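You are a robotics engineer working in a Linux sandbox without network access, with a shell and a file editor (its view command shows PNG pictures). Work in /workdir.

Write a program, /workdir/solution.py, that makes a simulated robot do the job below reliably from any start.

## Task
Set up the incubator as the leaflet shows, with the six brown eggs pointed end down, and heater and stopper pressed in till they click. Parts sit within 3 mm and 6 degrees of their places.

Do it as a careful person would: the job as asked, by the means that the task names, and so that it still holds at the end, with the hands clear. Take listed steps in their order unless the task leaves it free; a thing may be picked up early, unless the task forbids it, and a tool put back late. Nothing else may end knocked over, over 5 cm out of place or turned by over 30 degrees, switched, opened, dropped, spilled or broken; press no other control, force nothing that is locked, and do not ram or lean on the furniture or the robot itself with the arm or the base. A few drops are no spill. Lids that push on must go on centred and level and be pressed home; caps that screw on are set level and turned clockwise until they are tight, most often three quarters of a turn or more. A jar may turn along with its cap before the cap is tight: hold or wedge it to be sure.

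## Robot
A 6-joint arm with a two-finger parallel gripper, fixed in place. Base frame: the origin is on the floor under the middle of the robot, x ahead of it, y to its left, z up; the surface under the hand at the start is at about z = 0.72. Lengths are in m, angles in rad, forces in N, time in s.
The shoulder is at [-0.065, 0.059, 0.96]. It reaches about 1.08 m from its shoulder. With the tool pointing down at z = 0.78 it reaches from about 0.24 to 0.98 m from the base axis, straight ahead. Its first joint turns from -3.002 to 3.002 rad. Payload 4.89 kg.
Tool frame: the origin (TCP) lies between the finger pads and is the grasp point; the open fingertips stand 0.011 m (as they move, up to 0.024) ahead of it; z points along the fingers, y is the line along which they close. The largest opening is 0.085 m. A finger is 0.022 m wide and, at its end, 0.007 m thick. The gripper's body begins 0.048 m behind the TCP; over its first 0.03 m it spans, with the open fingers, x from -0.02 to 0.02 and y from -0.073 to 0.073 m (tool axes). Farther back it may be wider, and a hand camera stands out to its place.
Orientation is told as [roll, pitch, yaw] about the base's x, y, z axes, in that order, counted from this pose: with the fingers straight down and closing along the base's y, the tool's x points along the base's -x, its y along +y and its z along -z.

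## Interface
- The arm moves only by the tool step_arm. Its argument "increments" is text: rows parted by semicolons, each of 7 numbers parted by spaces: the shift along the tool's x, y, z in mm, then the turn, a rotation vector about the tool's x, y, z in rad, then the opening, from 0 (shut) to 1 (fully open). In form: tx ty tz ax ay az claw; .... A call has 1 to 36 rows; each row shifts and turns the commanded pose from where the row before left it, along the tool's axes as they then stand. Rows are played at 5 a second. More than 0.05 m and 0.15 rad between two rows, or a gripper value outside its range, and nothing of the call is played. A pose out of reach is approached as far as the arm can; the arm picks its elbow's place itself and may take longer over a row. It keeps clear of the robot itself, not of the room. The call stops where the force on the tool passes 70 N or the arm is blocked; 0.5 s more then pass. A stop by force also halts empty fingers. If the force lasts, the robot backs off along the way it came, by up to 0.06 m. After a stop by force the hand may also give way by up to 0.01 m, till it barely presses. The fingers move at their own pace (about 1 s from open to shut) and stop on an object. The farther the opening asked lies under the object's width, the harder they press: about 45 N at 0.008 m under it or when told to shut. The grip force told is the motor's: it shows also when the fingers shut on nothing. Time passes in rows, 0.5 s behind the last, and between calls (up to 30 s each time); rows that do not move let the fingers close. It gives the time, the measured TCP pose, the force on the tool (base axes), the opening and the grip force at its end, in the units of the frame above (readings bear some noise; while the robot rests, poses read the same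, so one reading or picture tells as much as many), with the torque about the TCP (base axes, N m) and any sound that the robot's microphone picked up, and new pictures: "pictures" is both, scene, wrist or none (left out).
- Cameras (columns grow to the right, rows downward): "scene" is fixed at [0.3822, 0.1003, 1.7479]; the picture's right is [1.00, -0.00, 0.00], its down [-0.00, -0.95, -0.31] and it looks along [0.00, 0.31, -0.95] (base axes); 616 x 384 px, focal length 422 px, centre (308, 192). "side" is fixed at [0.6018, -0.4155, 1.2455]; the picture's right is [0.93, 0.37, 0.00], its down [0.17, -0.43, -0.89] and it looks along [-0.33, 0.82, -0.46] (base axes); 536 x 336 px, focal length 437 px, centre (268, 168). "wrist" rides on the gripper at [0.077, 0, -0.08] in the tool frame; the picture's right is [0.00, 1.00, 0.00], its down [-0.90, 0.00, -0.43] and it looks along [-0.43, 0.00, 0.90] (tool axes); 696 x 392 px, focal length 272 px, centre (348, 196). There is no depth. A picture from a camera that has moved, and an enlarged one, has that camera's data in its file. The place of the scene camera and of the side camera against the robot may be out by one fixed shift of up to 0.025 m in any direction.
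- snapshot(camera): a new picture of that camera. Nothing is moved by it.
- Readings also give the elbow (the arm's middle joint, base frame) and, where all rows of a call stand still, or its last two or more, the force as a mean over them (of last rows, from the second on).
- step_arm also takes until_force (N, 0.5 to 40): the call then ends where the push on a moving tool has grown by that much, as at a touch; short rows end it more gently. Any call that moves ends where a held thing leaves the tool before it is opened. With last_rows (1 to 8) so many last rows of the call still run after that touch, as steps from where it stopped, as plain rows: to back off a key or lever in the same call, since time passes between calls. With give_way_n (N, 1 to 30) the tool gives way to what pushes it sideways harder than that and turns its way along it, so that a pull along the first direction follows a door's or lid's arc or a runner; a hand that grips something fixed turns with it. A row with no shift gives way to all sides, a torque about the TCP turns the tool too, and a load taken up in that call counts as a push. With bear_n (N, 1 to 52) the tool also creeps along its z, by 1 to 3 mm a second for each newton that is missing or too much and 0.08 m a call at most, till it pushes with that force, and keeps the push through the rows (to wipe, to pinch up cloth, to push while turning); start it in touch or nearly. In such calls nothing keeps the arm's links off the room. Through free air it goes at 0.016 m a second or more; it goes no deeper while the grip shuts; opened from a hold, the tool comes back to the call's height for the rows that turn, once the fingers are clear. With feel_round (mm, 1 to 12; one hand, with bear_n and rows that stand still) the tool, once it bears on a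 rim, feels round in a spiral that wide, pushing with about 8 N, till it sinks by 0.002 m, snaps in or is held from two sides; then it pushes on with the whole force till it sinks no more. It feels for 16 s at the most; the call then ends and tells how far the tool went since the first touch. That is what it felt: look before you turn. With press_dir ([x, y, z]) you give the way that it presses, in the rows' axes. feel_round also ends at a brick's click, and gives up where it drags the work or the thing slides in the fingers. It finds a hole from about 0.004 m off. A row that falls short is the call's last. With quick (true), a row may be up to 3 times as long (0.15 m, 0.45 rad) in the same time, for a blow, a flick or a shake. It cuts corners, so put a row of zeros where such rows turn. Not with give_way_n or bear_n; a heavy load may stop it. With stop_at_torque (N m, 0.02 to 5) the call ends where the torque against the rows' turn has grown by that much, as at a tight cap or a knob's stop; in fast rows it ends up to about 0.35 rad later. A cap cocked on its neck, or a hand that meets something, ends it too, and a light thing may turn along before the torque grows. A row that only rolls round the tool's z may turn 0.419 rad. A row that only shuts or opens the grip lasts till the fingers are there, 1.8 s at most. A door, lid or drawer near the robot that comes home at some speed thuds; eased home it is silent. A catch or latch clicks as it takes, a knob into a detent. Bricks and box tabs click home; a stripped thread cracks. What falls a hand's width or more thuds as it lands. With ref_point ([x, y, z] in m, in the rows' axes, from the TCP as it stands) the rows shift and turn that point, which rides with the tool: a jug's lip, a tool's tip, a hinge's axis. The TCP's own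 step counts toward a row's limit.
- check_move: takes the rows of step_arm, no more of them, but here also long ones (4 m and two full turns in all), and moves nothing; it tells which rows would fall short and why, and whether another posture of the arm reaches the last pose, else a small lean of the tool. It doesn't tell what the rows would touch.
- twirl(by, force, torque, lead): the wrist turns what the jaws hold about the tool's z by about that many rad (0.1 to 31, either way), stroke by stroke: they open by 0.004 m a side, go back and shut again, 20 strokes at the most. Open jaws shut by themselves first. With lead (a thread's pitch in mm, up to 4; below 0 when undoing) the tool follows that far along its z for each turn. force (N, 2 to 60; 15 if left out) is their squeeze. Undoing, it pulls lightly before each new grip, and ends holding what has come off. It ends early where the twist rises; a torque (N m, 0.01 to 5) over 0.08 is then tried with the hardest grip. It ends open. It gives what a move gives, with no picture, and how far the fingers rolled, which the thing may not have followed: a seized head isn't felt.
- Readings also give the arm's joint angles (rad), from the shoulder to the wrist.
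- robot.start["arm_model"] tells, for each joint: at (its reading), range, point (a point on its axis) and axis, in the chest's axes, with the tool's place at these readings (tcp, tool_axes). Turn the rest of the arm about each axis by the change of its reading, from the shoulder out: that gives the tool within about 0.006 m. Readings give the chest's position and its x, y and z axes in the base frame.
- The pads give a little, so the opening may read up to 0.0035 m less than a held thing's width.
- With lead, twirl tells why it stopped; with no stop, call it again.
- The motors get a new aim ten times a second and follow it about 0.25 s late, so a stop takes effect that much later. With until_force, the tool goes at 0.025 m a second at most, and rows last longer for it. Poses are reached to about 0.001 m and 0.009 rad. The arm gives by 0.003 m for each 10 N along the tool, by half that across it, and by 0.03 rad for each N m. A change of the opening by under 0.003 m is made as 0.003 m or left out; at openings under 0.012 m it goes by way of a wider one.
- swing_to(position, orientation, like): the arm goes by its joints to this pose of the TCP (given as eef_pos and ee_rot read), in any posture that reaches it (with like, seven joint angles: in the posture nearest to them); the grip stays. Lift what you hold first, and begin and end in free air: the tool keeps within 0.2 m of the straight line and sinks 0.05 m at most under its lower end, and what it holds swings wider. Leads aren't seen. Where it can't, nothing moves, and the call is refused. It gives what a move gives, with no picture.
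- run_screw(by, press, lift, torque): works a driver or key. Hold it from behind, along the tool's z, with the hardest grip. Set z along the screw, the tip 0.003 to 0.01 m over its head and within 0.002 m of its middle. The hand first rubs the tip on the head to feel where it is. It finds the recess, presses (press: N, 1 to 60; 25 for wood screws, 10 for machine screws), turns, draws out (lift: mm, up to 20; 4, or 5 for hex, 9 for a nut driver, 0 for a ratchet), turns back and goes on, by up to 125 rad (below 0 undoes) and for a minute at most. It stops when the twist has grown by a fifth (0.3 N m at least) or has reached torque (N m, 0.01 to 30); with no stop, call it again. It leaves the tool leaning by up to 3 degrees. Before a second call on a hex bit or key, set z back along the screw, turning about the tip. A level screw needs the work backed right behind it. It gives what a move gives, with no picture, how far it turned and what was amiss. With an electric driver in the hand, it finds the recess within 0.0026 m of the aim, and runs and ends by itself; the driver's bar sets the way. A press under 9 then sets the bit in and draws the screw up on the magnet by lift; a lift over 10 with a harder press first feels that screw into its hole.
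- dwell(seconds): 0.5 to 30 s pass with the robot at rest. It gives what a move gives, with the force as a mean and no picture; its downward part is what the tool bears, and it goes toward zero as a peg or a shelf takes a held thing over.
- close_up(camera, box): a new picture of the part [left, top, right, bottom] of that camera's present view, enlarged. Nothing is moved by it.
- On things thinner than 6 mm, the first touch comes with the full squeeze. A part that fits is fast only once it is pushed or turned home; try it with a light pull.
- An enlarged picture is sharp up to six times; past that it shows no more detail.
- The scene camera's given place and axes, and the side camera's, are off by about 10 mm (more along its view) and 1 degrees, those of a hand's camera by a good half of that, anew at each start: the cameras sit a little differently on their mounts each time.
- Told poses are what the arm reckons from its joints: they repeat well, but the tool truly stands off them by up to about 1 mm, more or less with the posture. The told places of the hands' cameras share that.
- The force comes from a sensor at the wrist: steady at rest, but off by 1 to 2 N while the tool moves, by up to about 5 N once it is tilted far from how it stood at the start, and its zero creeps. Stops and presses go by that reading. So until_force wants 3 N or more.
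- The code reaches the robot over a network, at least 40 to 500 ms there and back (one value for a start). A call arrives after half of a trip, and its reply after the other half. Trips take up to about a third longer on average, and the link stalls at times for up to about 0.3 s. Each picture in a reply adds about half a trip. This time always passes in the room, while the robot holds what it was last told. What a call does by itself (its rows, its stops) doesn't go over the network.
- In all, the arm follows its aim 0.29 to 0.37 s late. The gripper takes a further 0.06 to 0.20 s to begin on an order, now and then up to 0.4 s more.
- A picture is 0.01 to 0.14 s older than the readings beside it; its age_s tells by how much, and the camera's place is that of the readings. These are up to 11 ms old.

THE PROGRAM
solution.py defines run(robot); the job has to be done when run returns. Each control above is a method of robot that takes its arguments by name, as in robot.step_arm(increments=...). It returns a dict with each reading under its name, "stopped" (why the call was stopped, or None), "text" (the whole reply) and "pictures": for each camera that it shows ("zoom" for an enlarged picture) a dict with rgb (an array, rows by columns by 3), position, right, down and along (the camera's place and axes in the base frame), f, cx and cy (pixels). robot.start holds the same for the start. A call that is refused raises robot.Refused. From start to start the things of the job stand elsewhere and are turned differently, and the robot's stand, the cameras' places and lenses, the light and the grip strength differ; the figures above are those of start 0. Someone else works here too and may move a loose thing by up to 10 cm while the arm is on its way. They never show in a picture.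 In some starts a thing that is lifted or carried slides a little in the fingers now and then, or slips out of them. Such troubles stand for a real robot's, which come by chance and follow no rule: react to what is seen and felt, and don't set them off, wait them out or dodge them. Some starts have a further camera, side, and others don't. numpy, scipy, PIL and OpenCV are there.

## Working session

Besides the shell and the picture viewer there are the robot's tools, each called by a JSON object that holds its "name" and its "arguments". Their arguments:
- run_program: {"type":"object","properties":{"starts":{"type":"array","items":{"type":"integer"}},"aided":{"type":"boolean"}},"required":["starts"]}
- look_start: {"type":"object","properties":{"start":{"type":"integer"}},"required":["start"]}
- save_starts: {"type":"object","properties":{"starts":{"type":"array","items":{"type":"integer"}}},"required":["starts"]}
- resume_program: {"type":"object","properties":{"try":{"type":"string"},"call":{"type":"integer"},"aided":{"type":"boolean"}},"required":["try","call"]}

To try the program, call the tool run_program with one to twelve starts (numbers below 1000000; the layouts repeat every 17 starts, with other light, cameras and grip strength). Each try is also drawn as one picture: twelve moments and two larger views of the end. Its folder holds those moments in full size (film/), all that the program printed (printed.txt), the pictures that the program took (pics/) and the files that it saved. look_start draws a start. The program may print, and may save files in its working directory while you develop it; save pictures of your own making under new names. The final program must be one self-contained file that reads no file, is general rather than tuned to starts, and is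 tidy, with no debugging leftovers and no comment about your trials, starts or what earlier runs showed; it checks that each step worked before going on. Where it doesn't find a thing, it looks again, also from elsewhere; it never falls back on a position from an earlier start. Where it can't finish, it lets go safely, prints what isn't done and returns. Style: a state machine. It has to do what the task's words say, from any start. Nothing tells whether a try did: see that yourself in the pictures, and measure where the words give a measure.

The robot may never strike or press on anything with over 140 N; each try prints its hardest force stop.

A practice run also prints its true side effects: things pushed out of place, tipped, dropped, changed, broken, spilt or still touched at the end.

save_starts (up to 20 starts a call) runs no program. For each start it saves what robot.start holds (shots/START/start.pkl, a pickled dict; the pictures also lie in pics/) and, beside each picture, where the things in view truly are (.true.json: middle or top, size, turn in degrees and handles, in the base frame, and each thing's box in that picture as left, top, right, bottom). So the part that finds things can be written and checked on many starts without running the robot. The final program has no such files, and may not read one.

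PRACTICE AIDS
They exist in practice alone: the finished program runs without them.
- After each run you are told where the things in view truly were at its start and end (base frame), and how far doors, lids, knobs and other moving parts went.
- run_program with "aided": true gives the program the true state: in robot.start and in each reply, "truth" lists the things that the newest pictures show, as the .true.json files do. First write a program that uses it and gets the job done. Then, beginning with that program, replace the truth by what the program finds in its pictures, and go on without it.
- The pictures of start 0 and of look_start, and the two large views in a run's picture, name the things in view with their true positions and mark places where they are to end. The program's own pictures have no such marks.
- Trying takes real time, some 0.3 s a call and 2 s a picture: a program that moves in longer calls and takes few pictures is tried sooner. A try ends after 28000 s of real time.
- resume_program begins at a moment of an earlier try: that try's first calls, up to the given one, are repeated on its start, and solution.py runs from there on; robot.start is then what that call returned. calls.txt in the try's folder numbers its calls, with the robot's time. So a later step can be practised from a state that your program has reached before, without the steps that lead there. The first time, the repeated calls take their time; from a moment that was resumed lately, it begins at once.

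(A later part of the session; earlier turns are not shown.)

```bash
cd /workdir && cat src/8_job.py
```

```text
# ------------------------------------------------------------------- the state machine

SEARCH_HEADINGS = (0, -25, -50, -75, -40, -10, 20)      # from where the arm points at the start


class State(Enum):
    FIND_BASE = auto()
    CALIBRATE = auto()
    SURVEY = auto()
    CHOOSE = auto()
    INSPECT = auto()
    GRASP = auto()
    SET_ASIDE = auto()
    CARRY = auto()
    INSERT = auto()
    VERIFY = auto()
    PRESS = auto()
    TURN_DIAL = auto()
    REVIEW = auto()
    RECOVER = auto()
    ABANDON = auto()
    FINISH = auto()
    DONE = auto()


class Trouble(Exception):
    """A move did not go as planned."""


class GiveUp(Exception):
    """The job cannot be finished."""


class Job:
    """One method for each state; each returns the state that follows."""

    def __init__(self, robot):
        self.robot = robot
        self.hand = Hand(robot)
        self.eye = Eye(robot, self.hand)
        self.first_heading = self.hand.arm.heading(place(self.hand.pose))
        self.visited = []           # the spots at which the base has been looked for
        self.bench = self.planner = None
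        self.setbacks = (Trouble, robot.Refused, ValueError)    # the last comes of views that allow no fit
        self.tries = Counter()
        self.step = self.thing = self.hold = self.load = self.seat = None
        self.views = []             # close-ups of the part in work, the first of them from above
        self.calibrated = self.stock_is_fresh = self.review_due = False

    def run(self):
        state = State.FIND_BASE
        while state is not State.DONE:
            try:
                state = getattr(self, state.name.lower())()
            except self.setbacks as trouble:
                print(f"{state.name.lower()}: {trouble}")
                self.tries["troubles"] += 1
                state = State.RECOVER if self.tries["troubles"] < 40 else State.ABANDON
            except GiveUp as reason:
                print(f"giving up: {reason}")
                state = State.ABANDON

    def count(self, what, most):
        """Count a try and return how many went before it."""
        self.tries[what] += 1
        if self.tries[what] > most:
            raise GiveUp(f"too many {what}")
        return self.tries[what] - 1

    # moving and looking

    def go(self, *stops, **options):
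        motion = self.hand.move(*stops, **options)
        if motion is not Motion.ARRIVED:
            raise Trouble(motion.value)

    def travel(self, goal, *onward):
        """Go up, across and, feeling for anything in the way, down to a pose.

        Nothing moves, and False is returned, if the way there or to the onward poses is out of reach.
        """
        carried = (self.thing, self.load.held) if self.load else ()
        way = self.planner.route(self.hand.aim, goal, max(self.hand.asked, self.hand.opening), *carried)
        if not self.hand.can_reach(*way, goal, *onward):
            return False
        self.go(*way)
        if norm(place(goal) - place(way[-1])) > 1:
            self.go(goal, step=10, until_force=10)
        return True

    def bar(self, tool):
        """Keep the planner from choosing a pose that the arm cannot get to."""
        self.count("poses out of reach", 80)
        self.planner.barred.append(tool)

    def look_from(self, point, distance, heading=None, slant=0.0, lean=0.0):
        """Point the camera at a spot; where the arm cannot do that, from more nearly above or from aside."""
        heading = self.hand.arm.heading(point) if heading is None else heading
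        if not self.load:
            self.hand.asked = FULL_OPENING
        for aside, less in product((0, 30, -30), (0, 10, 20, 30)):
            tool = self.eye.looking_at(point, distance, heading + aside, slant - less, lean - less)
            if self.travel(self.planner.within_reach(tool, FULL_OPENING)):
                return
        raise Trouble(Motion.SHORT.value)

    def look_down_on(self, thing):
        distance = 170 + thing.part.solid.radius
        self.look_from(thing.middle, distance, slant=np.degrees(thing.part.solid.radius / distance) - 7)

    def look_round(self, things, swivels):
        """For each of some things, close-ups from some sides."""
        middle = np.mean([thing.middle for thing in things], axis=0)
        distance = 190 + max(norm(thing.middle - middle) + thing.part.solid.radius for thing in things)
        views = []
        for swivel in swivels:
            self.look_from(middle, distance, self.hand.arm.heading(middle) + swivel, slant=45, lean=10)
            views.append([self.close_up(thing.part, thing.at) for thing in things])
        return [list(each) for each in zip(*views)]

    def snapshot(self):
        view = self.eye.snapshot()
        if self.load:
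            view.hand.append((self.thing.part.solid, self.hand.pose @ self.load.held))
        return view

    def close_up(self, part, at, margin=10.0):
        corners = apply(at, part.solid.corners)
        offsets = margin * np.vstack([np.eye(3), -np.eye(3)])
        return self.eye.close_up(np.vstack([corners + offset for offset in offsets]))

    def distance(self, point):
        return norm(point - place(self.hand.pose))

    def holding(self):
        return self.hand.squeeze > 2 and abs(self.hand.opening - self.hold.grip.width + 1) < 4

    # finding the way about

    def find_base(self):
        """Take the likeliest yellow ring in the cameras' views, go there and make sure of it."""
        attempt = self.count("searches for the base", len(SEARCH_HEADINGS))
        if attempt:
            heading = self.first_heading + SEARCH_HEADINGS[attempt]
            lookout = self.eye.looking_at(apply(turn(z=heading), (550, 0, TABLE_HEIGHT)), 430, heading)
            if self.hand.can_reach(lookout):
                self.go(lookout)
        scene = self.robot.snapshot(camera="scene")["pictures"]["scene"]
        charts = [Chart([view], shift(z=TABLE_HEIGHT), (-300, 1050), (-800, 1000), USUAL_WOOD)
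                  for view in (View(scene, told_frame(scene)), self.eye.snapshot())]
        finds = [(score - 0.2 * sum(norm(place(spot) - other) < 100 for other in self.visited), spot)
                 for chart in charts for score, (spot,) in islice(chart.candidates(BASE_WALL), 3)]
        if not finds:
            return State.FIND_BASE
        self.set_base(max(finds, key=lambda find: find[0])[1])
        self.visited.append(place(self.bench.base.at))
        self.look_from(self.visited[-1], 350, slant=12 + 3 * attempt)
        view = self.eye.snapshot()
        chart = Chart([view], self.bench.frame, (-250, 250), (-250, 250), USUAL_WOOD)
        for _, (spot,) in islice(chart.candidates(BASE_WALL), 2):
            guesses = [guess for height in (0, 12, -12) for guess in variants(BASE, raised(spot, height))]
            fit = refit(BASE, guesses, [view], leeway((15, 15, 15), (0.5, 0.5, 5)), 12)
            if fit.support > FAIR_SUPPORT:
                self.set_base(pose((*place(fit.at)[:2], TABLE_HEIGHT)) @ turn(z=yaw(fit.at)))
                return State.CALIBRATE
        return State.FIND_BASE

    def set_base(self, at):
        self.bench = Bench(at)
        self.planner = Planner(self.hand.arm, self.bench)

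    def calibrate(self):
        """Measure the base and the camera's true mount together, from four sides."""
        guess = self.bench.base.at
        middle, views = apply(guess, (0, -15, 30)), []
        for swivel, slant, lean in ((0, 12, 0), (0, 38, 22), (70, -8, -18), (-70, -8, -18)):
            self.look_from(middle, 300, self.hand.arm.heading(middle) + swivel, slant, lean)
            views.append(self.close_up(BASE, guess))
        fits, belief = [], leeway((20, 20, 8), (0.2, 0.2, 10))
        for along in (0, -7, 7, -14, 14):
            fit = Fit(guess, mount=self.eye.mount @ shift(z=along))
            for reach in (28, 3):
                fit = fit_edges(BASE, fit.at, views, belief, reach, mount=fit.mount)
            fits.append(fit)
        fit = best_of(fits)
        fit = best_of([fit, fit_edges(BASE, fit.at @ turn(z=180), views, belief, 3, mount=fit.mount)])
        if fit.support < 0.75:
            return State.FIND_BASE
        self.eye.mount = fit.mount
        self.set_base(fit.at)
        self.calibrated = True
        return State.SURVEY

    def survey(self):
        """Look over the whole table, each time from other places, and take stock."""
        bench, held = self.bench, self.thing if self.load else None
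        across = (-50, 10, -100)[self.count("surveys", 40) % 3]
        spots = [apply(bench.frame, (along, across, 0)) for along in (170, -30, -230, -430)]
        views = []
        for spot in spots if self.distance(spots[0]) < self.distance(spots[-1]) else spots[::-1]:
            self.look_from(spot, 360, yaw(bench.frame))
            views.append(self.snapshot())
        if bench.outline is None:
            bench.learn_table(views)
        else:
            bench.find_base_again(views)
        bench.take_stock(views, held)
        self.stock_is_fresh = True
        return State.CARRY if self.load else State.CHOOSE

    def choose(self):
        """The leaflet's first step that is not done, and a loose part for it."""
        bench = self.bench
        if self.review_due:
            return State.REVIEW
        if not bench.steps_left():
            return State.FINISH
        self.step = bench.steps_left()[0]
        part = self.step.part
        self.count(f"tries at {part.name} {len(bench.of_kind(part, seated=True)) + 1}", 12)
        loose = bench.of_kind(part, seated=False)
        if not loose:
            print(f"no {part.name} is to be seen")
            bench.upset.add(part)
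            return State.SURVEY
        self.thing = min(loose, key=lambda thing: (self.tries[thing] // 2, not bench.over_base(thing.middle),
                                                   tilt(thing.at) < 45, bench.inset(thing.middle)))
        self.tries[self.thing] += 1
        return State.INSPECT

    def lose_sight(self):
        """Forget the part in work, which is not where it should be, and search for it."""
        print(f"the {self.thing.part.name} is not where it was")
        self.bench.things.remove(self.thing)
        if self.stock_is_fresh or self.bench.over_base(self.thing.middle):
            self.bench.upset.add(self.thing.part)
        return State.SURVEY

    # taking a part

    def inspect(self):
        """Measure the part, from the sides too unless it plainly stands upright, and choose how to take it."""
        bench, thing, part = self.bench, self.thing, self.thing.part
        self.look_down_on(thing)
        whole = self.snapshot()
        if not self.stock_is_fresh and bench.shows_stranger(whole, thing.middle):
            print(f"something has changed near the {part.name}")
            return State.SURVEY
        self.views = [self.close_up(part, thing.at, margin=14)]
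        guesses = bench.guesses(thing, whole)
        fit = bench.identify(thing, guesses, self.views)
        if fit.support < FAIR_SUPPORT:
            return self.lose_sight()
        thing.at = fit.at
        if fit.support < 0.8 or tilt(thing.at) > 3 or part in bench.upset or bench.over_base(thing.middle):
            self.views += self.look_round([thing], (-50, 50))[0]
            fit = bench.identify(thing, [rested(part, thing.at, bench.rests(part)), *guesses], self.views)
            if fit.support < FAIR_SUPPORT:
                return self.lose_sight()
            thing.at = fit.at
        if bench.sits(thing):
            return self.finish_seating()
        return self.choose_hold()

    def choose_hold(self):
        """A hold that serves for the seat or, failing that, one in which the part can be laid down better."""
        planner, thing = self.planner, self.thing
        self.hold = (planner.hold_for_seat(thing, self.step) or planner.hold_for_turning(thing, self.step)
                     or planner.hold_for_turning(thing, None))
        if self.hold is None:
            print(f"found no way to take the {thing.part.name}")
            planner.barred = []
            return State.SURVEY
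        return State.GRASP

    def grasp(self):
        """Go near, look once more, go in, close the fingers and lift."""
        thing, hold, hand, part = self.thing, self.hold, self.hand, self.thing.part
        tool = thing.at @ hold.tool
        hand.asked = hold.opening
        if not self.travel(backed(tool), tool, raised(tool, 50)):
            self.bar(tool)
            return self.choose_hold()
        near_view = self.close_up(part, thing.at)
        fit = self.bench.measure(thing, [*self.views, near_view])
        check = fit_edges(part, fit.at, [near_view], RESTING, 2, self.bench.bodies(thing))
        if check.seen > 0.2 and check.support < FAIR_SUPPORT:
            return self.lose_sight()
        thing.at = fit.at
        self.reach_for(thing.at @ hold.tool)
        hand.grip(hold.grip.width - hold.grip.squeeze)
        self.stock_is_fresh = thing.clicked = False
        if not self.holding():
            raise Trouble(f"the fingers did not close on the {part.name}")
        self.load, hand.sounds = Load(part, hold, inv(hand.pose) @ thing.at), []
        self.go(raised(hand.aim, 30), step=5)
        return State.CARRY

    def reach_for(self, tool):
        """Bring the open fingers round the part in work, by touch."""
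        hand = self.hand
        if hand.move(tool, step=3.5, until_force=5) is not Motion.ARRIVED:
            if self.distance(place(tool)) > 3:
                self.planner.barred.append(tool)
                raise Trouble(f"the fingers met something at the {self.thing.part.name}")
            tool = raised(hand.pose, 1)
        hand.centre(tool)

    def check_load(self):
        """Make sure that the part is still in the fingers; tell whether it has slid in them."""
        if not self.holding():
            raise Trouble(Motion.LOST.value)
        view = self.close_up(self.thing.part, self.hand.pose @ self.load.held, margin=8)
        slide = self.load.follow(view, self.hand.pose)
        if slide > 4:
            print(f"the {self.thing.part.name} has slid {slide:.0f} mm in the fingers")
        return slide > 4

    def lower(self, tool, heights, force):
        """Lower the tool through some heights above a pose, till it touches; tell the height reached."""
        lag = pose(place(self.hand.aim) - place(self.hand.pose))
        motion = self.hand.follow([raised(lag @ tool, height) for height in heights], until_force=force)
        if motion in (Motion.LOST, Motion.SHORT):
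            raise Trouble(motion.value)
        return self.hand.pose[2, 3] - tool[2, 3]

    def let_go(self):
        hand = self.hand
        self.thing.at, self.load = hand.pose @ self.load.held, None
        hand.grip(self.hold.grip.width + 8)
        self.go(backed(hand.aim), step=8)

    def set_aside(self):
        """Lay the part down on the table, to take it up anew."""
        thing, grip = self.thing, self.hold.grip
        self.check_load()
        _, at = self.planner.spare_place(thing, self.load.held, grip, self.step)
        if at is None:
            _, at = self.planner.spare_place(thing, self.load.held, grip)
        if at is None:
            raise GiveUp(f"no room to lay the {thing.part.name} down")
        tool = at @ inv(self.load.held)
        if not self.travel(raised(tool, 15), tool, backed(tool)):
            self.bar(tool)
            return State.SET_ASIDE
        self.lower(tool, np.arange(13, -10, -1.0), 4)
        self.let_go()
        return State.CHOOSE

    # setting it in

    @property
    def goal(self):
        return self.bench.seat_pose(self.step, self.seat)

    def carry(self):
        """Choose a seat and take the part over it."""
        step, held = self.step, self.load.held
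        _, self.seat = self.planner.best_seat(self.thing, held, self.hold.grip, step)
        if self.seat is None:
            return State.SET_ASIDE
        tool = self.goal @ inv(held)
        if not self.travel(raised(tool, step.depth + HOVER), tool, backed(tool)):
            self.bar(tool)
            return State.CARRY
        return State.INSERT

    def track_host(self):
        """Look where the base and the part's host stand as seen from here."""
        views, held = [self.snapshot()], self.thing if self.load else None
        if self.bench.track(self.bench.base, views, held):
            raise Trouble("the base is not where it was")
        if self.step.host not in (BASE, SHAFT):
            self.bench.track(self.bench.host(self.step), views, held)

    def insert(self):
        """Line the part up with its seat by sight, lower it in by touch and let go."""
        step, hand, load = self.step, self.hand, self.load
        if self.check_load():
            self.count("slides", 60)
            return State.CARRY
        if load.insertions == 3:
            print(f"the {step.part.name} does not go in")
            return State.SET_ASIDE
        self.track_host()
        load.insertions += 1
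        tool = self.goal @ inv(load.held)
        lowest = self.planner.lowest_release(self.thing, self.goal, load.held, self.hold.grip.width + 8)
        stop = min(lowest, step.depth - 3)
        if hand.move(raised(tool, step.depth + 4), step=5, until_force=6) is Motion.ARRIVED:
            hand.centre(raised(tool, step.depth + 4), place(load.held))
            height = self.lower(tool, descent(step.depth, stop or -1.0), 6)
            entered = height < stop + 2.5
            if not entered and step.part is not EGG:
                hand.feel_round(3, 5)
                entered = hand.pose[2, 3] - tool[2, 3] < max(stop + 2.5, min(step.depth - 2.5, 8))
            if entered and self.holding():
                self.let_go()
                return State.VERIFY
        elif self.holding() and hand.pose[2, 3] - tool[2, 3] > step.depth + 10:
            self.bench.upset.add(step.part)
            raise Trouble(f"something is in the way of the {step.part.name}")
        if not self.holding():
            raise Trouble(Motion.LOST.value)
        drawn_out = raised(hand.aim, tool[2, 3] + step.depth + 8 - hand.aim[2, 3])
        self.go(drawn_out, raised(tool, step.depth + HOVER), step=6)
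        return State.INSERT

    def verify(self):
        """See from two places that the part sits in its seat."""
        thing, part = self.thing, self.thing.part
        near_view = self.close_up(part, thing.at)
        self.look_down_on(thing)
        self.track_host()
        self.views = [self.close_up(part, thing.at), near_view]
        fit = settle(part, [self.bench.as_if_seated(thing)], self.views, 5, self.bench.bodies(thing), [thing.at])
        if fit.support > GOOD_SUPPORT:
            thing.at = fit.at
            if self.bench.sits(thing):
                return self.finish_seating()
        print(f"the {part.name} does not seem to sit well")
        return State.CHOOSE

    def finish_seating(self):
        """What is left to do for a part that is seen in its seat."""
        bench, thing, step = self.bench, self.thing, self.step
        thing.clicked = thing.clicked or self.hand.heard_click()
        if step.clicks and not thing.clicked:
            return State.PRESS
        if thing.part is THERMOMETER and abs(self.dial_error()) > 2.5:
            return State.TURN_DIAL
        thing.seated, thing.host, self.planner.barred, self.hand.sounds = True, bench.host(step), [], []
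        self.review_due = bool(step.reviews) and step not in bench.steps_left()
        return State.CHOOSE

    def press(self):
        """Press the part down with the shut fingertips, harder and harder, till it clicks."""
        hand, thing = self.hand, self.thing
        earlier = self.count(f"presses on the {thing.part.name}", 6)
        tool = self.planner.from_above(apply(thing.at, thing.part.solid.top(UPRIGHT) * UP), 0, thing)
        hand.grip(0)
        if not self.travel(raised(tool, 10)):
            raise Trouble(Motion.SHORT.value)
        hand.centre(raised(tool, 5))
        self.lower(tool, np.arange(4, -5, -1.0), 4)
        for force in (12, 20, 28, 36, 44, 52):
            hand.bear(force)
            if hand.heard_click():
                break
        else:
            # It takes the hardest press and sits flush: its click has gone unheard.
            thing.clicked = earlier > 0 and self.bench.misfit(thing)[0][2] < 0.7
        self.go(raised(tool, 5), step=3)
        self.go(backed(tool))
        return State.VERIFY

    def dial_error(self):
        """The turn that brings the thermometer's dial to stand as in the leaflet."""
        heading = dial_heading(self.views[0], self.thing.at)
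        if heading is None:
            raise Trouble("the dial cannot be read")
        return wrap(yaw(self.bench.base.at) - heading)

    def turn_dial(self):
        """Turn the thermometer in its hole."""
        hand, thing, angle = self.hand, self.thing, self.dial_error()
        self.count("turns of the dial", 10)
        width, point = thing.part.grips[0].width, apply(thing.at, 61 * UP)
        first = pose(point + tip_length(width) * UP) @ turn(z=hand.arm.heading(point) - angle / 2) @ DOWN
        hand.asked = width + 12
        if not self.travel(backed(first, 25)):
            raise Trouble(Motion.SHORT.value)
        self.reach_for(first)
        hand.grip(width - 3)
        self.go(hand.aim @ turn(z=-angle))
        hand.grip(width + 12)
        self.go(backed(hand.aim), step=8)
        return State.VERIFY

    def review(self):
        """Look from three sides at the work of the last steps; what sits badly is to be done again."""
        bench = self.bench
        self.count("reviews", 10)
        things = [thing for part in self.step.reviews for thing in bench.of_kind(part, seated=True)]
        host_views, *views = self.look_round([bench.host(self.step), *things], (-60, 0, 60))
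        bench.track(bench.host(self.step), host_views)
        faulty = []
        for thing, each in zip(things, views):
            middle = pose(thing.middle)
            flipped = [middle @ turn(y=180) @ inv(middle) @ thing.at] * (thing.part is EGG)
            fit = bench.identify(thing, [rested(thing.part, thing.at, (UPRIGHT,)), *flipped], each)
            if fit.support > FAIR_SUPPORT:
                thing.at = fit.at
            if fit.support < FAIR_SUPPORT or not bench.sits(thing):
                faulty.append(thing)
        for thing in faulty:
            print(f"the {thing.part.name} does not seem to sit well")
            thing.seated = False
        self.review_due = False
        return State.CHOOSE

    # getting clear

    def recover(self):
        """Get clear, with the part if it is still held, and look round."""
        hand = self.hand
        if self.load and self.holding():
            hand.move(raised(hand.aim, 60), step=8)
        else:
            if self.load:
                self.bench.things.remove(self.thing)
                self.bench.upset.add(self.thing.part)
            self.load = None
            hand.grip(max(hand.opening + 8, self.hold.opening if self.hold else 0))
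            hand.move(backed(hand.aim), step=8)
        return State.SURVEY if self.calibrated else State.FIND_BASE

    def abandon(self):
        """Put down what is held, raise the hand and say what is not done."""
        hand = self.hand
        with suppress(GiveUp, *self.setbacks):
            if self.load:
                self.set_aside()
        with suppress(*self.setbacks):
            if self.load:
                hand.move(raised(hand.aim, -300), step=10, until_force=4)
                self.let_go()
            hand.move(raised(hand.aim, 100), step=15)
        print("not done:", ", ".join(step.part.name for step in (self.bench.steps_left() if self.bench else STEPS)))
        return State.DONE

    def finish(self):
        self.look_from(self.bench.base.middle, 380, slant=20)
        print("the incubator is set up")
        return State.DONE


def run(robot):
    Job(robot).run()
```

{"name": "run_program", "arguments": {"starts": [229,230,231,232,233,40517,88231,123457,350999,612345,777001,954321], "aided": false}}

```text
start 229: the program ran to its end; ended at 703 s after 572 calls; force stops 0; side effects: none; picture: runs/040_start229/film.png
truly, at the start (base frame, m): incubator base middle [0.553, 0.472, 0.744], turned -45.0 degrees; blue water pot middle [0.39, 0.379, 0.73], turned 11.0 degrees; blue water pot middle [0.452, 0.33, 0.73], turned -59.0 degrees; stem thermometer middle [0.34, 0.437, 0.731], turned -77.0 degrees; brown egg middle [0.502, 0.268, 0.747], turned 127.0 degrees; brown egg middle [0.627, 0.646, 0.747], turned -57.0 degrees; clear dome middle [0.444, 0.708, 0.77], turned -41.0 degrees; brown egg middle [0.672, 0.291, 0.755], turned -45.0 degrees; brown egg middle [0.721, 0.17, 0.747], turned 138.0 degrees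; white egg carrier middle [0.776, 0.405, 0.74], turned -47.0 degrees; brown egg middle [0.761, 0.211, 0.747], turned 47.0 degrees; black drive shaft middle [0.426, 0.516, 0.761], turned -45.0 degrees; brown egg middle [0.553, 0.207, 0.747], turned -26.0 degrees; yellow heater middle [0.241, 0.534, 0.736], turned 60.0 degrees; blue filler stopper middle [0.38, 0.477, 0.736], turned -45.0 degrees; oak stave middle [0.088, 0.815, 0.778], turned 45.0 degrees
truly, at the end (base frame, m): incubator base middle [0.553, 0.472, 0.744], turned -45.0 degrees; blue water pot middle [0.601, 0.451, 0.742], turned -45.0 degrees; blue water pot middle [0.534, 0.519, 0.742], turned -45.0 degrees; stem thermometer middle [0.568, 0.485, 0.857], turned -45.0 degrees; brown egg middle [0.51, 0.471, 0.788], turned 141.0 degrees; brown egg middle [0.585, 0.543, 0.788], turned -117.0 degrees; clear dome middle [0.569, 0.485, 0.807], turned -67.0 degrees; brown egg middle [0.55, 0.428, 0.788], turned -70.0 degrees; brown egg middle [0.526, 0.529, 0.788], turned -168.0 degrees; white egg carrier middle [0.568, 0.485, 0.776], turned -46.0 degrees; brown egg middle [0.609, 0.443, 0.788], turned 102.0 degrees; black drive shaft middle [0.568, 0.485, 0.771], turned -45.0 degrees; brown egg middle [0.626, 0.499, 0.788], turned -2.0 degrees; yellow heater middle [0.569, 0.485, 0.863], turned 36.0 degrees; blue filler stopper middle [0.502, 0.378, 0.771], turned -40.0 degrees; incubator parts board middle [0.346, 0.556, 0.743], turned -45.0 degrees
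the egg does not seem to sit well
the incubator is set up

start 230: the program ran to its end; ended at 712 s after 558 calls; force stops 0; side effects: none; picture: runs/040_start230/film.png
truly, at the start (base frame, m): incubator base middle [0.592, 0.448, 0.744], turned -45.0 degrees; blue water pot middle [0.431, 0.353, 0.73], turned 46.0 degrees; blue water pot middle [0.5, 0.309, 0.73], turned 34.0 degrees; stem thermometer middle [0.421, 0.462, 0.743], turned 37.0 degrees; brown egg middle [0.539, 0.225, 0.747], turned -166.0 degrees; brown egg middle [0.661, 0.302, 0.755], turned -45.0 degrees; clear dome middle [0.497, 0.655, 0.77], turned -46.0 degrees; brown egg middle [0.708, 0.255, 0.755], turned -45.0 degrees; brown egg middle [0.684, 0.087, 0.747], turned -54.0 degrees; white egg carrier middle [0.815, 0.358, 0.74], turned -45.0 degrees; brown egg middle [0.831, 0.189, 0.747], turned -127.0 degrees; black drive shaft middle [0.462, 0.48, 0.761], turned -45.0 degrees; brown egg middle [0.617, 0.151, 0.747], turned -88.0 degrees; yellow heater middle [0.264, 0.504, 0.736], turned -44.0 degrees; blue filler stopper middle [0.352, 0.453, 0.731], turned 132.0 degrees; wooden egg stand middle [0.684, 0.232, 0.732], turned -45.0 degrees
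truly, at the end (base frame, m): incubator base middle [0.592, 0.448, 0.744], turned -45.0 degrees; blue water pot middle [0.641, 0.428, 0.742], turned -45.0 degrees; blue water pot middle [0.572, 0.495, 0.742], turned -45.0 degrees; stem thermometer middle [0.605, 0.463, 0.857], turned -46.0 degrees; brown egg middle [0.663, 0.478, 0.788], turned -148.0 degrees; brown egg middle [0.621, 0.52, 0.788], turned -79.0 degrees; clear dome middle [0.606, 0.462, 0.807], turned -67.0 degrees; brown egg middle [0.59, 0.404, 0.788], turned -67.0 degrees; brown egg middle [0.563, 0.504, 0.788], turned 26.0 degrees; white egg carrier middle [0.606, 0.462, 0.776], turned -45.0 degrees; brown egg middle [0.548, 0.446, 0.788], turned -97.0 degrees; black drive shaft middle [0.606, 0.462, 0.771], turned -45.0 degrees; brown egg middle [0.648, 0.42, 0.788], turned -42.0 degrees; yellow heater middle [0.606, 0.462, 0.863], turned -63.0 degrees; blue filler stopper middle [0.541, 0.354, 0.771], turned -16.0 degrees; incubator parts board middle [0.382, 0.52, 0.743], turned -45.0 degrees
grasp: the fingers met something at the water pot
the water pot has slid 5 mm in the fingers
the incubator is set up

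start 231: the program ran to its end; ended at 681 s after 517 calls; force stops 0; side effects: none; picture: runs/040_start231/film.png
truly, at the start (base frame, m): incubator base middle [0.459, 0.45, 0.744], turned -45.0 degrees; blue water pot middle [0.303, 0.336, 0.73], turned 39.0 degrees; blue water pot middle [0.398, 0.274, 0.73], turned -53.0 degrees; stem thermometer middle [0.151, 0.482, 0.737], turned 18.0 degrees; brown egg middle [0.473, 0.255, 0.755], turned -45.0 degrees; brown egg middle [0.52, 0.302, 0.755], turned -45.0 degrees; clear dome middle [0.364, 0.669, 0.77], turned -40.0 degrees; brown egg middle [0.566, 0.255, 0.755], turned -45.0 degrees; brown egg middle [0.59, 0.104, 0.747], turned -136.0 degrees; white egg carrier middle [0.656, 0.354, 0.74], turned -41.0 degrees; brown egg middle [0.648, 0.156, 0.747], turned 87.0 degrees; black drive shaft middle [0.32, 0.48, 0.761], turned -45.0 degrees; brown egg middle [0.438, 0.162, 0.747], turned 12.0 degrees; yellow heater middle [0.192, 0.622, 0.742], turned 71.0 degrees; blue filler stopper middle [0.274, 0.441, 0.736], turned -45.0 degrees; incubator parts board middle [0.24, 0.52, 0.743], turned -45.0 degrees
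truly, at the end (base frame, m): incubator base middle [0.459, 0.45, 0.744], turned -45.0 degrees; blue water pot middle [0.508, 0.43, 0.742], turned -45.0 degrees; blue water pot middle [0.439, 0.498, 0.742], turned -45.0 degrees; stem thermometer middle [0.474, 0.462, 0.857], turned -44.0 degrees; brown egg middle [0.431, 0.507, 0.788], turned -5.0 degrees; brown egg middle [0.416, 0.448, 0.788], turned 46.0 degrees; clear dome middle [0.474, 0.462, 0.807], turned -63.0 degrees; brown egg middle [0.532, 0.48, 0.788], turned 56.0 degrees; brown egg middle [0.517, 0.422, 0.788], turned -84.0 degrees; white egg carrier middle [0.474, 0.464, 0.776], turned -45.0 degrees; brown egg middle [0.489, 0.522, 0.788], turned 153.0 degrees; black drive shaft middle [0.474, 0.465, 0.771], turned -45.0 degrees; brown egg middle [0.459, 0.406, 0.788], turned 32.0 degrees; yellow heater middle [0.474, 0.462, 0.863], turned 36.0 degrees; blue filler stopper middle [0.409, 0.357, 0.771], turned -57.0 degrees; incubator parts board middle [0.24, 0.52, 0.743], turned -45.0 degrees
the incubator is set up

start 232: the program ran to its end; ended at 793 s after 530 calls; force stops 0; side effects: none; picture: runs/040_start232/film.png
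truly, at the start (base frame, m): incubator base middle [0.486, 0.412, 0.744], turned -45.0 degrees; blue water pot middle [0.567, 0.56, 0.73], turned 54.0 degrees; blue water pot middle [0.371, 0.278, 0.73], turned 40.0 degrees; stem thermometer middle [0.269, 0.346, 0.737], turned 176.0 degrees; brown egg middle [0.454, 0.165, 0.747], turned 60.0 degrees; brown egg middle [0.555, 0.267, 0.755], turned -45.0 degrees; clear dome middle [0.393, 0.624, 0.77], turned -50.0 degrees; brown egg middle [0.602, 0.22, 0.755], turned -45.0 degrees; brown egg middle [0.585, 0.059, 0.747], turned -25.0 degrees; white egg carrier middle [0.715, 0.322, 0.74], turned -46.0 degrees; brown egg middle [0.73, 0.155, 0.747], turned 128.0 degrees; black drive shaft middle [0.356, 0.445, 0.761], turned -45.0 degrees; brown egg middle [0.555, 0.173, 0.755], turned -45.0 degrees; yellow heater middle [0.238, 0.465, 0.742], turned 41.0 degrees; blue filler stopper middle [0.131, 0.476, 0.73], turned 7.0 degrees; wooden egg stand middle [0.578, 0.197, 0.732], turned -45.0 degrees
truly, at the end (base frame, m): incubator base middle [0.486, 0.412, 0.744], turned -45.0 degrees; blue water pot middle [0.466, 0.46, 0.742], turned -45.0 degrees; blue water pot middle [0.534, 0.392, 0.742], turned -45.0 degrees; stem thermometer middle [0.499, 0.427, 0.857], turned -45.0 degrees; brown egg middle [0.442, 0.41, 0.788], turned 85.0 degrees; brown egg middle [0.515, 0.485, 0.788], turned -75.0 degrees; clear dome middle [0.5, 0.426, 0.807], turned -72.0 degrees; brown egg middle [0.485, 0.368, 0.788], turned -54.0 degrees; brown egg middle [0.457, 0.469, 0.788], turned 18.0 degrees; white egg carrier middle [0.5, 0.427, 0.776], turned 15.0 degrees; brown egg middle [0.558, 0.442, 0.788], turned 163.0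 degrees; black drive shaft middle [0.5, 0.426, 0.771], turned -45.0 degrees; brown egg middle [0.543, 0.384, 0.788], turned 36.0 degrees; yellow heater middle [0.5, 0.426, 0.863], turned 15.0 degrees; blue filler stopper middle [0.435, 0.319, 0.771], turned -15.0 degrees; incubator parts board middle [0.276, 0.485, 0.743], turned -45.0 degrees
the egg carrier is not where it was
the incubator is set up

start 233: the program ran to its end; ended at 804 s after 517 calls; force stops 0; side effects: none; picture: runs/040_start233/film.png
truly, at the start (base frame, m): incubator base middle [0.38, 0.448, 0.744], turned -45.0 degrees; blue water pot middle [0.255, 0.33, 0.73], turned -22.0 degrees; blue water pot middle [0.331, 0.212, 0.73], turned -119.0 degrees; stem thermometer middle [0.094, 0.52, 0.737], turned -58.0 degrees; brown egg middle [0.402, 0.255, 0.755], turned -45.0 degrees; brown egg middle [0.449, 0.302, 0.755], turned -45.0 degrees; clear dome middle [0.277, 0.68, 0.77], turned -44.0 degrees; brown egg middle [0.496, 0.255, 0.755], turned -45.0 degrees; brown egg middle [0.518, 0.084, 0.747], turned 126.0 degrees; white egg carrier middle [0.581, 0.36, 0.74], turned -41.0 degrees; brown egg middle [0.542, 0.209, 0.755], turned -45.0 degrees; black drive shaft middle [0.238, 0.512, 0.761], turned -39.0 degrees; brown egg middle [0.423, 0.122, 0.747], turned 65.0 degrees; yellow heater middle [0.128, 0.601, 0.742], turned 141.0 degrees; blue filler stopper middle [0.097, 0.45, 0.73], turned 25.0 degrees; incubator parts board middle [0.154, 0.544, 0.743], turned -39.0 degrees
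truly, at the end (base frame, m): incubator base middle [0.38, 0.448, 0.744], turned -45.0 degrees; blue water pot middle [0.359, 0.496, 0.742], turned 135.0 degrees; blue water pot middle [0.427, 0.427, 0.742], turned 135.0 degrees; stem thermometer middle [0.393, 0.461, 0.857], turned -45.0 degrees; brown egg middle [0.352, 0.504, 0.788], turned -15.0 degrees; brown egg middle [0.453, 0.478, 0.788], turned 32.0 degrees; clear dome middle [0.394, 0.461, 0.807], turned -59.0 degrees; brown egg middle [0.336, 0.446, 0.788], turned 61.0 degrees; brown egg middle [0.41, 0.52, 0.788], turned -173.0 degrees; white egg carrier middle [0.395, 0.462, 0.776], turned -45.0 degrees; brown egg middle [0.437, 0.42, 0.788], turned -29.0 degrees; black drive shaft middle [0.394, 0.462, 0.771], turned -45.0 degrees; brown egg middle [0.379, 0.405, 0.788], turned 122.0 degrees; yellow heater middle [0.394, 0.461, 0.863], turned 108.0 degrees; blue filler stopper middle [0.329, 0.354, 0.771], turned -2.0 degrees; incubator parts board middle [0.154, 0.544, 0.743], turned -39.0 degrees
the thermometer does not seem to sit well
the incubator is set up

start 40517: the program ran to its end; ended at 1083 s after 651 calls; force stops 0; side effects: none; picture: runs/040_start40517/film.png
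truly, at the start (base frame, m): incubator base middle [0.634, 0.481, 0.744], turned -45.0 degrees; blue water pot middle [0.489, 0.405, 0.73], turned -135.0 degrees; blue water pot middle [0.533, 0.332, 0.73], turned -61.0 degrees; stem thermometer middle [0.301, 0.563, 0.737], turned -119.0 degrees; brown egg middle [0.584, 0.273, 0.747], turned -110.0 degrees; brown egg middle [0.697, 0.337, 0.755], turned -45.0 degrees; clear dome middle [0.501, 0.713, 0.77], turned -44.0 degrees; brown egg middle [0.743, 0.291, 0.755], turned -45.0 degrees; brown egg middle [0.719, 0.109, 0.747], turned 118.0 degrees; white egg carrier middle [0.865, 0.427, 0.74], turned -46.0 degrees; brown egg middle [0.877, 0.232, 0.747], turned -48.0 degrees; black drive shaft middle [0.497, 0.515, 0.761], turned -45.0 degrees; brown egg middle [0.697, 0.244, 0.755], turned -45.0 degrees; yellow heater middle [0.371, 0.503, 0.739], turned 92.0 degrees; blue filler stopper middle [0.257, 0.619, 0.73], turned -121.0 degrees; oak stave middle [0.159, 0.815, 0.778], turned 45.0 degrees
truly, at the end (base frame, m): incubator base middle [0.634, 0.481, 0.744], turned -45.0 degrees; blue water pot middle [0.615, 0.529, 0.742], turned 135.0 degrees; blue water pot middle [0.682, 0.46, 0.742], turned -45.0 degrees; stem thermometer middle [0.649, 0.494, 0.857], turned -45.0 degrees; brown egg middle [0.607, 0.538, 0.788], turned -55.0 degrees; brown egg middle [0.665, 0.553, 0.788], turned -77.0 degrees; clear dome middle [0.649, 0.495, 0.807], turned -60.0 degrees; brown egg middle [0.634, 0.437, 0.788], turned 39.0 degrees; brown egg middle [0.591, 0.479, 0.788], turned 150.0 degrees; white egg carrier middle [0.649, 0.495, 0.776], turned -45.0 degrees; brown egg middle [0.707, 0.51, 0.788],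 turned -22.0 degrees; black drive shaft middle [0.649, 0.495, 0.771], turned -45.0 degrees; brown egg middle [0.691, 0.453, 0.788], turned 20.0 degrees; yellow heater middle [0.649, 0.495, 0.863], turned 68.0 degrees; blue filler stopper middle [0.584, 0.387, 0.771], turned -141.0 degrees; incubator parts board middle [0.417, 0.556, 0.743], turned -45.0 degrees
carry: the part has slipped out of the fingers
the egg does not seem to sit well
the incubator is set up

start 88231: the program ran to its end; ended at 726 s after 553 calls; force stops 0; side effects: none; picture: runs/040_start88231/film.png
truly, at the start (base frame, m): incubator base middle [0.556, 0.412, 0.744], turned -45.0 degrees; blue water pot middle [0.43, 0.293, 0.73], turned -177.0 degrees; blue water pot middle [0.496, 0.234, 0.73], turned -46.0 degrees; stem thermometer middle [0.305, 0.543, 0.743], turned -114.0 degrees; brown egg middle [0.512, 0.171, 0.747], turned -41.0 degrees; brown egg middle [0.626, 0.267, 0.755], turned -45.0 degrees; clear dome middle [0.464, 0.653, 0.77], turned 50.0 degrees; brown egg middle [0.672, 0.22, 0.755], turned -45.0 degrees; brown egg middle [0.652, 0.048, 0.747], turned -51.0 degrees; white egg carrier middle [0.802, 0.323, 0.74], turned -51.0 degrees; brown egg middle [0.747, 0.14, 0.747], turned 1.0 degrees; black drive shaft middle [0.426, 0.445, 0.761], turned -45.0 degrees; brown egg middle [0.572, 0.12, 0.74], turned -42.0 degrees; yellow heater middle [0.234, 0.48, 0.736], turned 115.0 degrees; blue filler stopper middle [0.338, 0.362, 0.73], turned 60.0 degrees; incubator parts board middle [0.346, 0.485, 0.743], turned -45.0 degrees
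truly, at the end (base frame, m): incubator base middle [0.556, 0.413, 0.744], turned -45.0 degrees; blue water pot middle [0.604, 0.392, 0.742], turned 135.0 degrees; blue water pot middle [0.536, 0.461, 0.742], turned -45.0 degrees; stem thermometer middle [0.569, 0.426, 0.857], turned -45.0 degrees; brown egg middle [0.512, 0.412, 0.788], turned -17.0 degrees; brown egg middle [0.588, 0.484, 0.788], turned -73.0 degrees; clear dome middle [0.569, 0.426, 0.807], turned 36.0 degrees; brown egg middle [0.554, 0.368, 0.788], turned -68.0 degrees; brown egg middle [0.612, 0.383, 0.788], turned -34.0 degrees; white egg carrier middle [0.571, 0.426, 0.776], turned -46.0 degrees; brown egg middle [0.529, 0.469, 0.788], turned 91.0 degrees; black drive shaft middle [0.57, 0.426, 0.771], turned -46.0 degrees; brown egg middle [0.629, 0.441, 0.788], turned 118.0 degrees; yellow heater middle [0.569, 0.426, 0.863], turned 95.0 degrees; blue filler stopper middle [0.505, 0.319, 0.771], turned 69.0 degrees; incubator parts board middle [0.346, 0.485, 0.743], turned -45.0 degrees
the egg is not where it was
the incubator is set up

start 123457: the program ran to its end; ended at 634 s after 518 calls; force stops 0; side effects: none; picture: runs/040_start123457/film.png
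truly, at the start (base frame, m): incubator base middle [0.438, 0.432, 0.744], turned -45.0 degrees; blue water pot middle [0.247, 0.371, 0.73], turned -124.0 degrees; blue water pot middle [0.375, 0.25, 0.73], turned -47.0 degrees; stem thermometer middle [0.206, 0.553, 0.743], turned -130.0 degrees; brown egg middle [0.482, 0.255, 0.755], turned -45.0 degrees; brown egg middle [0.528, 0.302, 0.755], turned -45.0 degrees; clear dome middle [0.348, 0.666, 0.77], turned -47.0 degrees; brown egg middle [0.575, 0.256, 0.755], turned -45.0 degrees; brown egg middle [0.551, 0.092, 0.747], turned 45.0 degrees; white egg carrier middle [0.68, 0.358, 0.74], turned -33.0 degrees; brown egg middle [0.622, 0.209, 0.755], turned -45.0 degrees; black drive shaft middle [0.32, 0.48, 0.761], turned -45.0 degrees; brown egg middle [0.529, 0.209, 0.755], turned -45.0 degrees; yellow heater middle [0.095, 0.505, 0.736], turned 63.0 degrees; blue filler stopper middle [0.235, 0.455, 0.736], turned -159.0 degrees; wooden egg stand middle [0.552, 0.232, 0.732], turned -45.0 degrees
truly, at the end (base frame, m): incubator base middle [0.438, 0.432, 0.744], turned -45.0 degrees; blue water pot middle [0.486, 0.412, 0.742], turned 135.0 degrees; blue water pot middle [0.418, 0.481, 0.742], turned -45.0 degrees; stem thermometer middle [0.453, 0.446, 0.857], turned -45.0 degrees; brown egg middle [0.493, 0.404, 0.788], turned -30.0 degrees; brown egg middle [0.51, 0.461, 0.788], turned 53.0 degrees; clear dome middle [0.452, 0.447, 0.807], turned -77.0 degrees; brown egg middle [0.393, 0.432, 0.788], turned 62.0 degrees; brown egg middle [0.435, 0.389, 0.788], turned 63.0 degrees; white egg carrier middle [0.451, 0.447, 0.776], turned 14.0 degrees; brown egg middle [0.468, 0.504, 0.788],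 turned 0.0 degrees; black drive shaft middle [0.452, 0.447, 0.771], turned -45.0 degrees; brown egg middle [0.409, 0.49, 0.788], turned -39.0 degrees; yellow heater middle [0.452, 0.447, 0.863], turned 14.0 degrees; blue filler stopper middle [0.387, 0.339, 0.771], turned -169.0 degrees; incubator parts board middle [0.24, 0.52, 0.743], turned -45.0 degrees
the egg carrier has slid 5 mm in the fingers
the incubator is set up

start 350999: the program ran to its end; ended at 760 s after 560 calls; force stops 0; side effects: none; picture: runs/040_start350999/film.png
truly, at the start (base frame, m): incubator base middle [0.38, 0.448, 0.744], turned -45.0 degrees; blue water pot middle [0.257, 0.331, 0.73], turned 158.0 degrees; blue water pot middle [0.469, 0.581, 0.73], turned -123.0 degrees; stem thermometer middle [0.159, 0.398, 0.737], turned 11.0 degrees; brown egg middle [0.34, 0.208, 0.747], turned 118.0 degrees; brown egg middle [0.449, 0.302, 0.755], turned -45.0 degrees; clear dome middle [0.283, 0.665, 0.77], turned -45.0 degrees; brown egg middle [0.496, 0.255, 0.755], turned -45.0 degrees; brown egg middle [0.519, 0.09, 0.747], turned 28.0 degrees; white egg carrier middle [0.604, 0.358, 0.74], turned -46.0 degrees; brown egg middle [0.542, 0.209, 0.755], turned -45.0 degrees; black drive shaft middle [0.25, 0.48, 0.761], turned -45.0 degrees; brown egg middle [0.449, 0.209, 0.755], turned -45.0 degrees; yellow heater middle [0.1, 0.493, 0.739], turned -11.0 degrees; blue filler stopper middle [0.318, 0.266, 0.73], turned -126.0 degrees; incubator parts board middle [0.17, 0.52, 0.743], turned -45.0 degrees
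truly, at the end (base frame, m): incubator base middle [0.38, 0.448, 0.744], turned -45.0 degrees; blue water pot middle [0.428, 0.428, 0.742], turned 135.0 degrees; blue water pot middle [0.36, 0.496, 0.742], turned -44.0 degrees; stem thermometer middle [0.393, 0.463, 0.857], turned -44.0 degrees; brown egg middle [0.38, 0.404, 0.788], turned 155.0 degrees; brown egg middle [0.453, 0.479, 0.788], turned 38.0 degrees; clear dome middle [0.394, 0.463, 0.807], turned -67.0 degrees; brown egg middle [0.337, 0.446, 0.788], turned 68.0 degrees; brown egg middle [0.41, 0.521, 0.788], turned 75.0 degrees; white egg carrier middle [0.395, 0.462, 0.776], turned -44.0 degrees; brown egg middle [0.438, 0.42, 0.788], turned -38.0 degrees; black drive shaft middle [0.394, 0.462, 0.771], turned -44.0 degrees; brown egg middle [0.352, 0.504, 0.788], turned -49.0 degrees; yellow heater middle [0.394, 0.463, 0.863], turned -27.0 degrees; blue filler stopper middle [0.329, 0.354, 0.771], turned -102.0 degrees; incubator parts board middle [0.17, 0.52, 0.743], turned -45.0 degrees
the thermometer does not seem to sit well
the incubator is set up

start 612345: the program ran to its end; ended at 740 s after 562 calls; force stops 0; side effects: none; picture: runs/040_start612345/film.png
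truly, at the start (base frame, m): incubator base middle [0.556, 0.483, 0.744], turned -45.0 degrees; blue water pot middle [0.418, 0.378, 0.73], turned 43.0 degrees; blue water pot middle [0.482, 0.289, 0.73], turned 123.0 degrees; stem thermometer middle [0.352, 0.604, 0.743], turned -37.0 degrees; brown egg middle [0.533, 0.248, 0.747], turned -31.0 degrees; brown egg middle [0.626, 0.337, 0.755], turned -45.0 degrees; clear dome middle [0.459, 0.725, 0.77], turned -38.0 degrees; brown egg middle [0.672, 0.291, 0.755], turned -45.0 degrees; brown egg middle [0.69, 0.126, 0.747], turned 11.0 degrees; white egg carrier middle [0.82, 0.391, 0.74], turned -43.0 degrees; brown egg middle [0.783, 0.235, 0.747], turned -125.0 degrees; black drive shaft middle [0.426, 0.516, 0.761], turned -45.0 degrees; brown egg middle [0.626, 0.244, 0.755], turned -45.0 degrees; yellow heater middle [0.292, 0.511, 0.739], turned 119.0 degrees; blue filler stopper middle [0.208, 0.576, 0.73], turned 98.0 degrees; iron hoop middle [0.204, 0.751, 0.73], turned -45.0 degrees
truly, at the end (base frame, m): incubator base middle [0.556, 0.483, 0.744], turned -45.0 degrees; blue water pot middle [0.537, 0.531, 0.742], turned -45.0 degrees; blue water pot middle [0.605, 0.463, 0.742], turned 135.0 degrees; stem thermometer middle [0.572, 0.497, 0.857], turned -44.0 degrees; brown egg middle [0.53, 0.541, 0.788], turned 26.0 degrees; brown egg middle [0.588, 0.555, 0.788], turned -91.0 degrees; clear dome middle [0.572, 0.497, 0.807], turned -64.0 degrees; brown egg middle [0.554, 0.44, 0.788], turned -56.0 degrees; brown egg middle [0.629, 0.511, 0.788], turned 56.0 degrees; white egg carrier middle [0.571, 0.497, 0.776], turned -46.0 degrees; brown egg middle [0.513, 0.483, 0.788], turned -106.0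 degrees; black drive shaft middle [0.571, 0.497, 0.771], turned -45.0 degrees; brown egg middle [0.613, 0.454, 0.788], turned -14.0 degrees; yellow heater middle [0.572, 0.497, 0.863], turned 113.0 degrees; blue filler stopper middle [0.506, 0.39, 0.771], turned 76.0 degrees; incubator parts board middle [0.346, 0.556, 0.743], turned -45.0 degrees
the water pot is not where it was
the incubator is set up

start 777001: the program ran to its end; ended at 753 s after 517 calls; force stops 0; side effects: none; picture: runs/040_start777001/film.png
truly, at the start (base frame, m): incubator base middle [0.423, 0.484, 0.744], turned -45.0 degrees; blue water pot middle [0.266, 0.394, 0.73], turned 43.0 degrees; blue water pot middle [0.322, 0.34, 0.73], turned 42.0 degrees; stem thermometer middle [0.19, 0.448, 0.737], turned -174.0 degrees; brown egg middle [0.384, 0.25, 0.747], turned 39.0 degrees; brown egg middle [0.484, 0.337, 0.755], turned -45.0 degrees; clear dome middle [0.335, 0.706, 0.77], turned -50.0 degrees; brown egg middle [0.531, 0.291, 0.755], turned -45.0 degrees; brown egg middle [0.535, 0.103, 0.747], turned 38.0 degrees; white egg carrier middle [0.656, 0.389, 0.74], turned -61.0 degrees; brown egg middle [0.578, 0.244, 0.755], turned -45.0 degrees; black drive shaft middle [0.284, 0.517, 0.761], turned -48.0 degrees; brown egg middle [0.484, 0.244, 0.755], turned -45.0 degrees; yellow heater middle [0.133, 0.539, 0.739], turned 122.0 degrees; blue filler stopper middle [0.112, 0.602, 0.736], turned 11.0 degrees; wooden egg stand middle [0.508, 0.267, 0.732], turned -45.0 degrees
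truly, at the end (base frame, m): incubator base middle [0.423, 0.484, 0.744], turned -45.0 degrees; blue water pot middle [0.471, 0.463, 0.742], turned -45.0 degrees; blue water pot middle [0.404, 0.532, 0.742], turned 135.0 degrees; stem thermometer middle [0.437, 0.498, 0.857], turned -44.0 degrees; brown egg middle [0.421, 0.44, 0.788], turned 70.0 degrees; brown egg middle [0.495, 0.512, 0.788], turned 30.0 degrees; clear dome middle [0.438, 0.498, 0.807], turned -66.0 degrees; brown egg middle [0.379, 0.483, 0.788], turned 63.0 degrees; brown egg middle [0.454, 0.556, 0.788], turned 87.0 degrees; white egg carrier middle [0.437, 0.498, 0.776], turned -46.0 degrees; brown egg middle [0.479, 0.455, 0.788], turned -28.0 degrees; black drive shaft middle [0.437, 0.497, 0.771], turned -45.0 degrees; brown egg middle [0.396, 0.541, 0.788], turned -44.0 degrees; yellow heater middle [0.438, 0.498, 0.863], turned 87.0 degrees; blue filler stopper middle [0.372, 0.39, 0.771], turned -18.0 degrees; incubator parts board middle [0.207, 0.562, 0.743], turned -48.0 degrees
the incubator is set up

start 954321: the program ran to its end; ended at 993 s after 662 calls; force stops 0; side effects: none; picture: runs/040_start954321/film.png
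truly, at the start (base frame, m): incubator base middle [0.592, 0.448, 0.744], turned -45.0 degrees; blue water pot middle [0.431, 0.353, 0.73], turned 46.0 degrees; blue water pot middle [0.5, 0.309, 0.73], turned 34.0 degrees; stem thermometer middle [0.421, 0.462, 0.743], turned 37.0 degrees; brown egg middle [0.539, 0.225, 0.747], turned -166.0 degrees; brown egg middle [0.661, 0.302, 0.755], turned -45.0 degrees; clear dome middle [0.497, 0.655, 0.77], turned -46.0 degrees; brown egg middle [0.708, 0.255, 0.755], turned -45.0 degrees; brown egg middle [0.684, 0.087, 0.747], turned -54.0 degrees; white egg carrier middle [0.815, 0.358, 0.74], turned -45.0 degrees; brown egg middle [0.831, 0.189, 0.747], turned -127.0 degrees; black drive shaft middle [0.462, 0.48, 0.761], turned -45.0 degrees; brown egg middle [0.617, 0.151, 0.747], turned -88.0 degrees; yellow heater middle [0.264, 0.504, 0.736], turned -44.0 degrees; blue filler stopper middle [0.352, 0.453, 0.731], turned 132.0 degrees; incubator parts board middle [0.382, 0.52, 0.743], turned -45.0 degrees
truly, at the end (base frame, m): incubator base middle [0.592, 0.448, 0.744], turned -45.0 degrees; blue water pot middle [0.64, 0.428, 0.742], turned -45.0 degrees; blue water pot middle [0.572, 0.495, 0.742], turned -45.0 degrees; stem thermometer middle [0.606, 0.463, 0.857], turned -45.0 degrees; brown egg middle [0.548, 0.446, 0.788], turned -152.0 degrees; brown egg middle [0.622, 0.52, 0.788], turned -76.0 degrees; clear dome middle [0.606, 0.463, 0.807], turned -61.0 degrees; brown egg middle [0.59, 0.404, 0.788], turned -65.0 degrees; brown egg middle [0.648, 0.419, 0.788], turned -5.0 degrees; white egg carrier middle [0.606, 0.462, 0.776], turned -46.0 degrees; brown egg middle [0.664, 0.477, 0.788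], turned -99.0 degrees; black drive shaft middle [0.606, 0.462, 0.771], turned -45.0 degrees; brown egg middle [0.564, 0.505, 0.788], turned -25.0 degrees; yellow heater middle [0.606, 0.463, 0.863], turned -74.0 degrees; blue filler stopper middle [0.541, 0.354, 0.771], turned -17.0 degrees; incubator parts board middle [0.382, 0.521, 0.743], turned -45.0 degrees
the egg carrier has slid 22 mm in the fingers
the dome is not where it was
carry: the part has slipped out of the fingers
the thermometer has slid 7 mm in the fingers
the stopper has slid 5 mm in the fingers
the stopper does not go in
the incubator is set up
```

```bash
cd /workdir && ls runs/039_start221/pics | wc -l; ls runs/039_start221/pics | tail -8; python3 - <<'E'
from PIL import Image
import glob
ims=[]
for s in range(217,229):
    im=Image.open(f'runs/039_start{s}/film.png'); ims.append(im.crop((780,620,1140,900)))
W=Image.new('RGB',(360*4,280*3))
for i,im in enumerate(ims): W.paste(im,(360*(i%4),280*(i//4)))
W.save('ends_039.png')
E
```

```text
370
612_zoom.json
612_zoom.png
613_zoom.json
613_zoom.png
614_zoom.json
614_zoom.png
615_zoom.json
615_zoom.png
```

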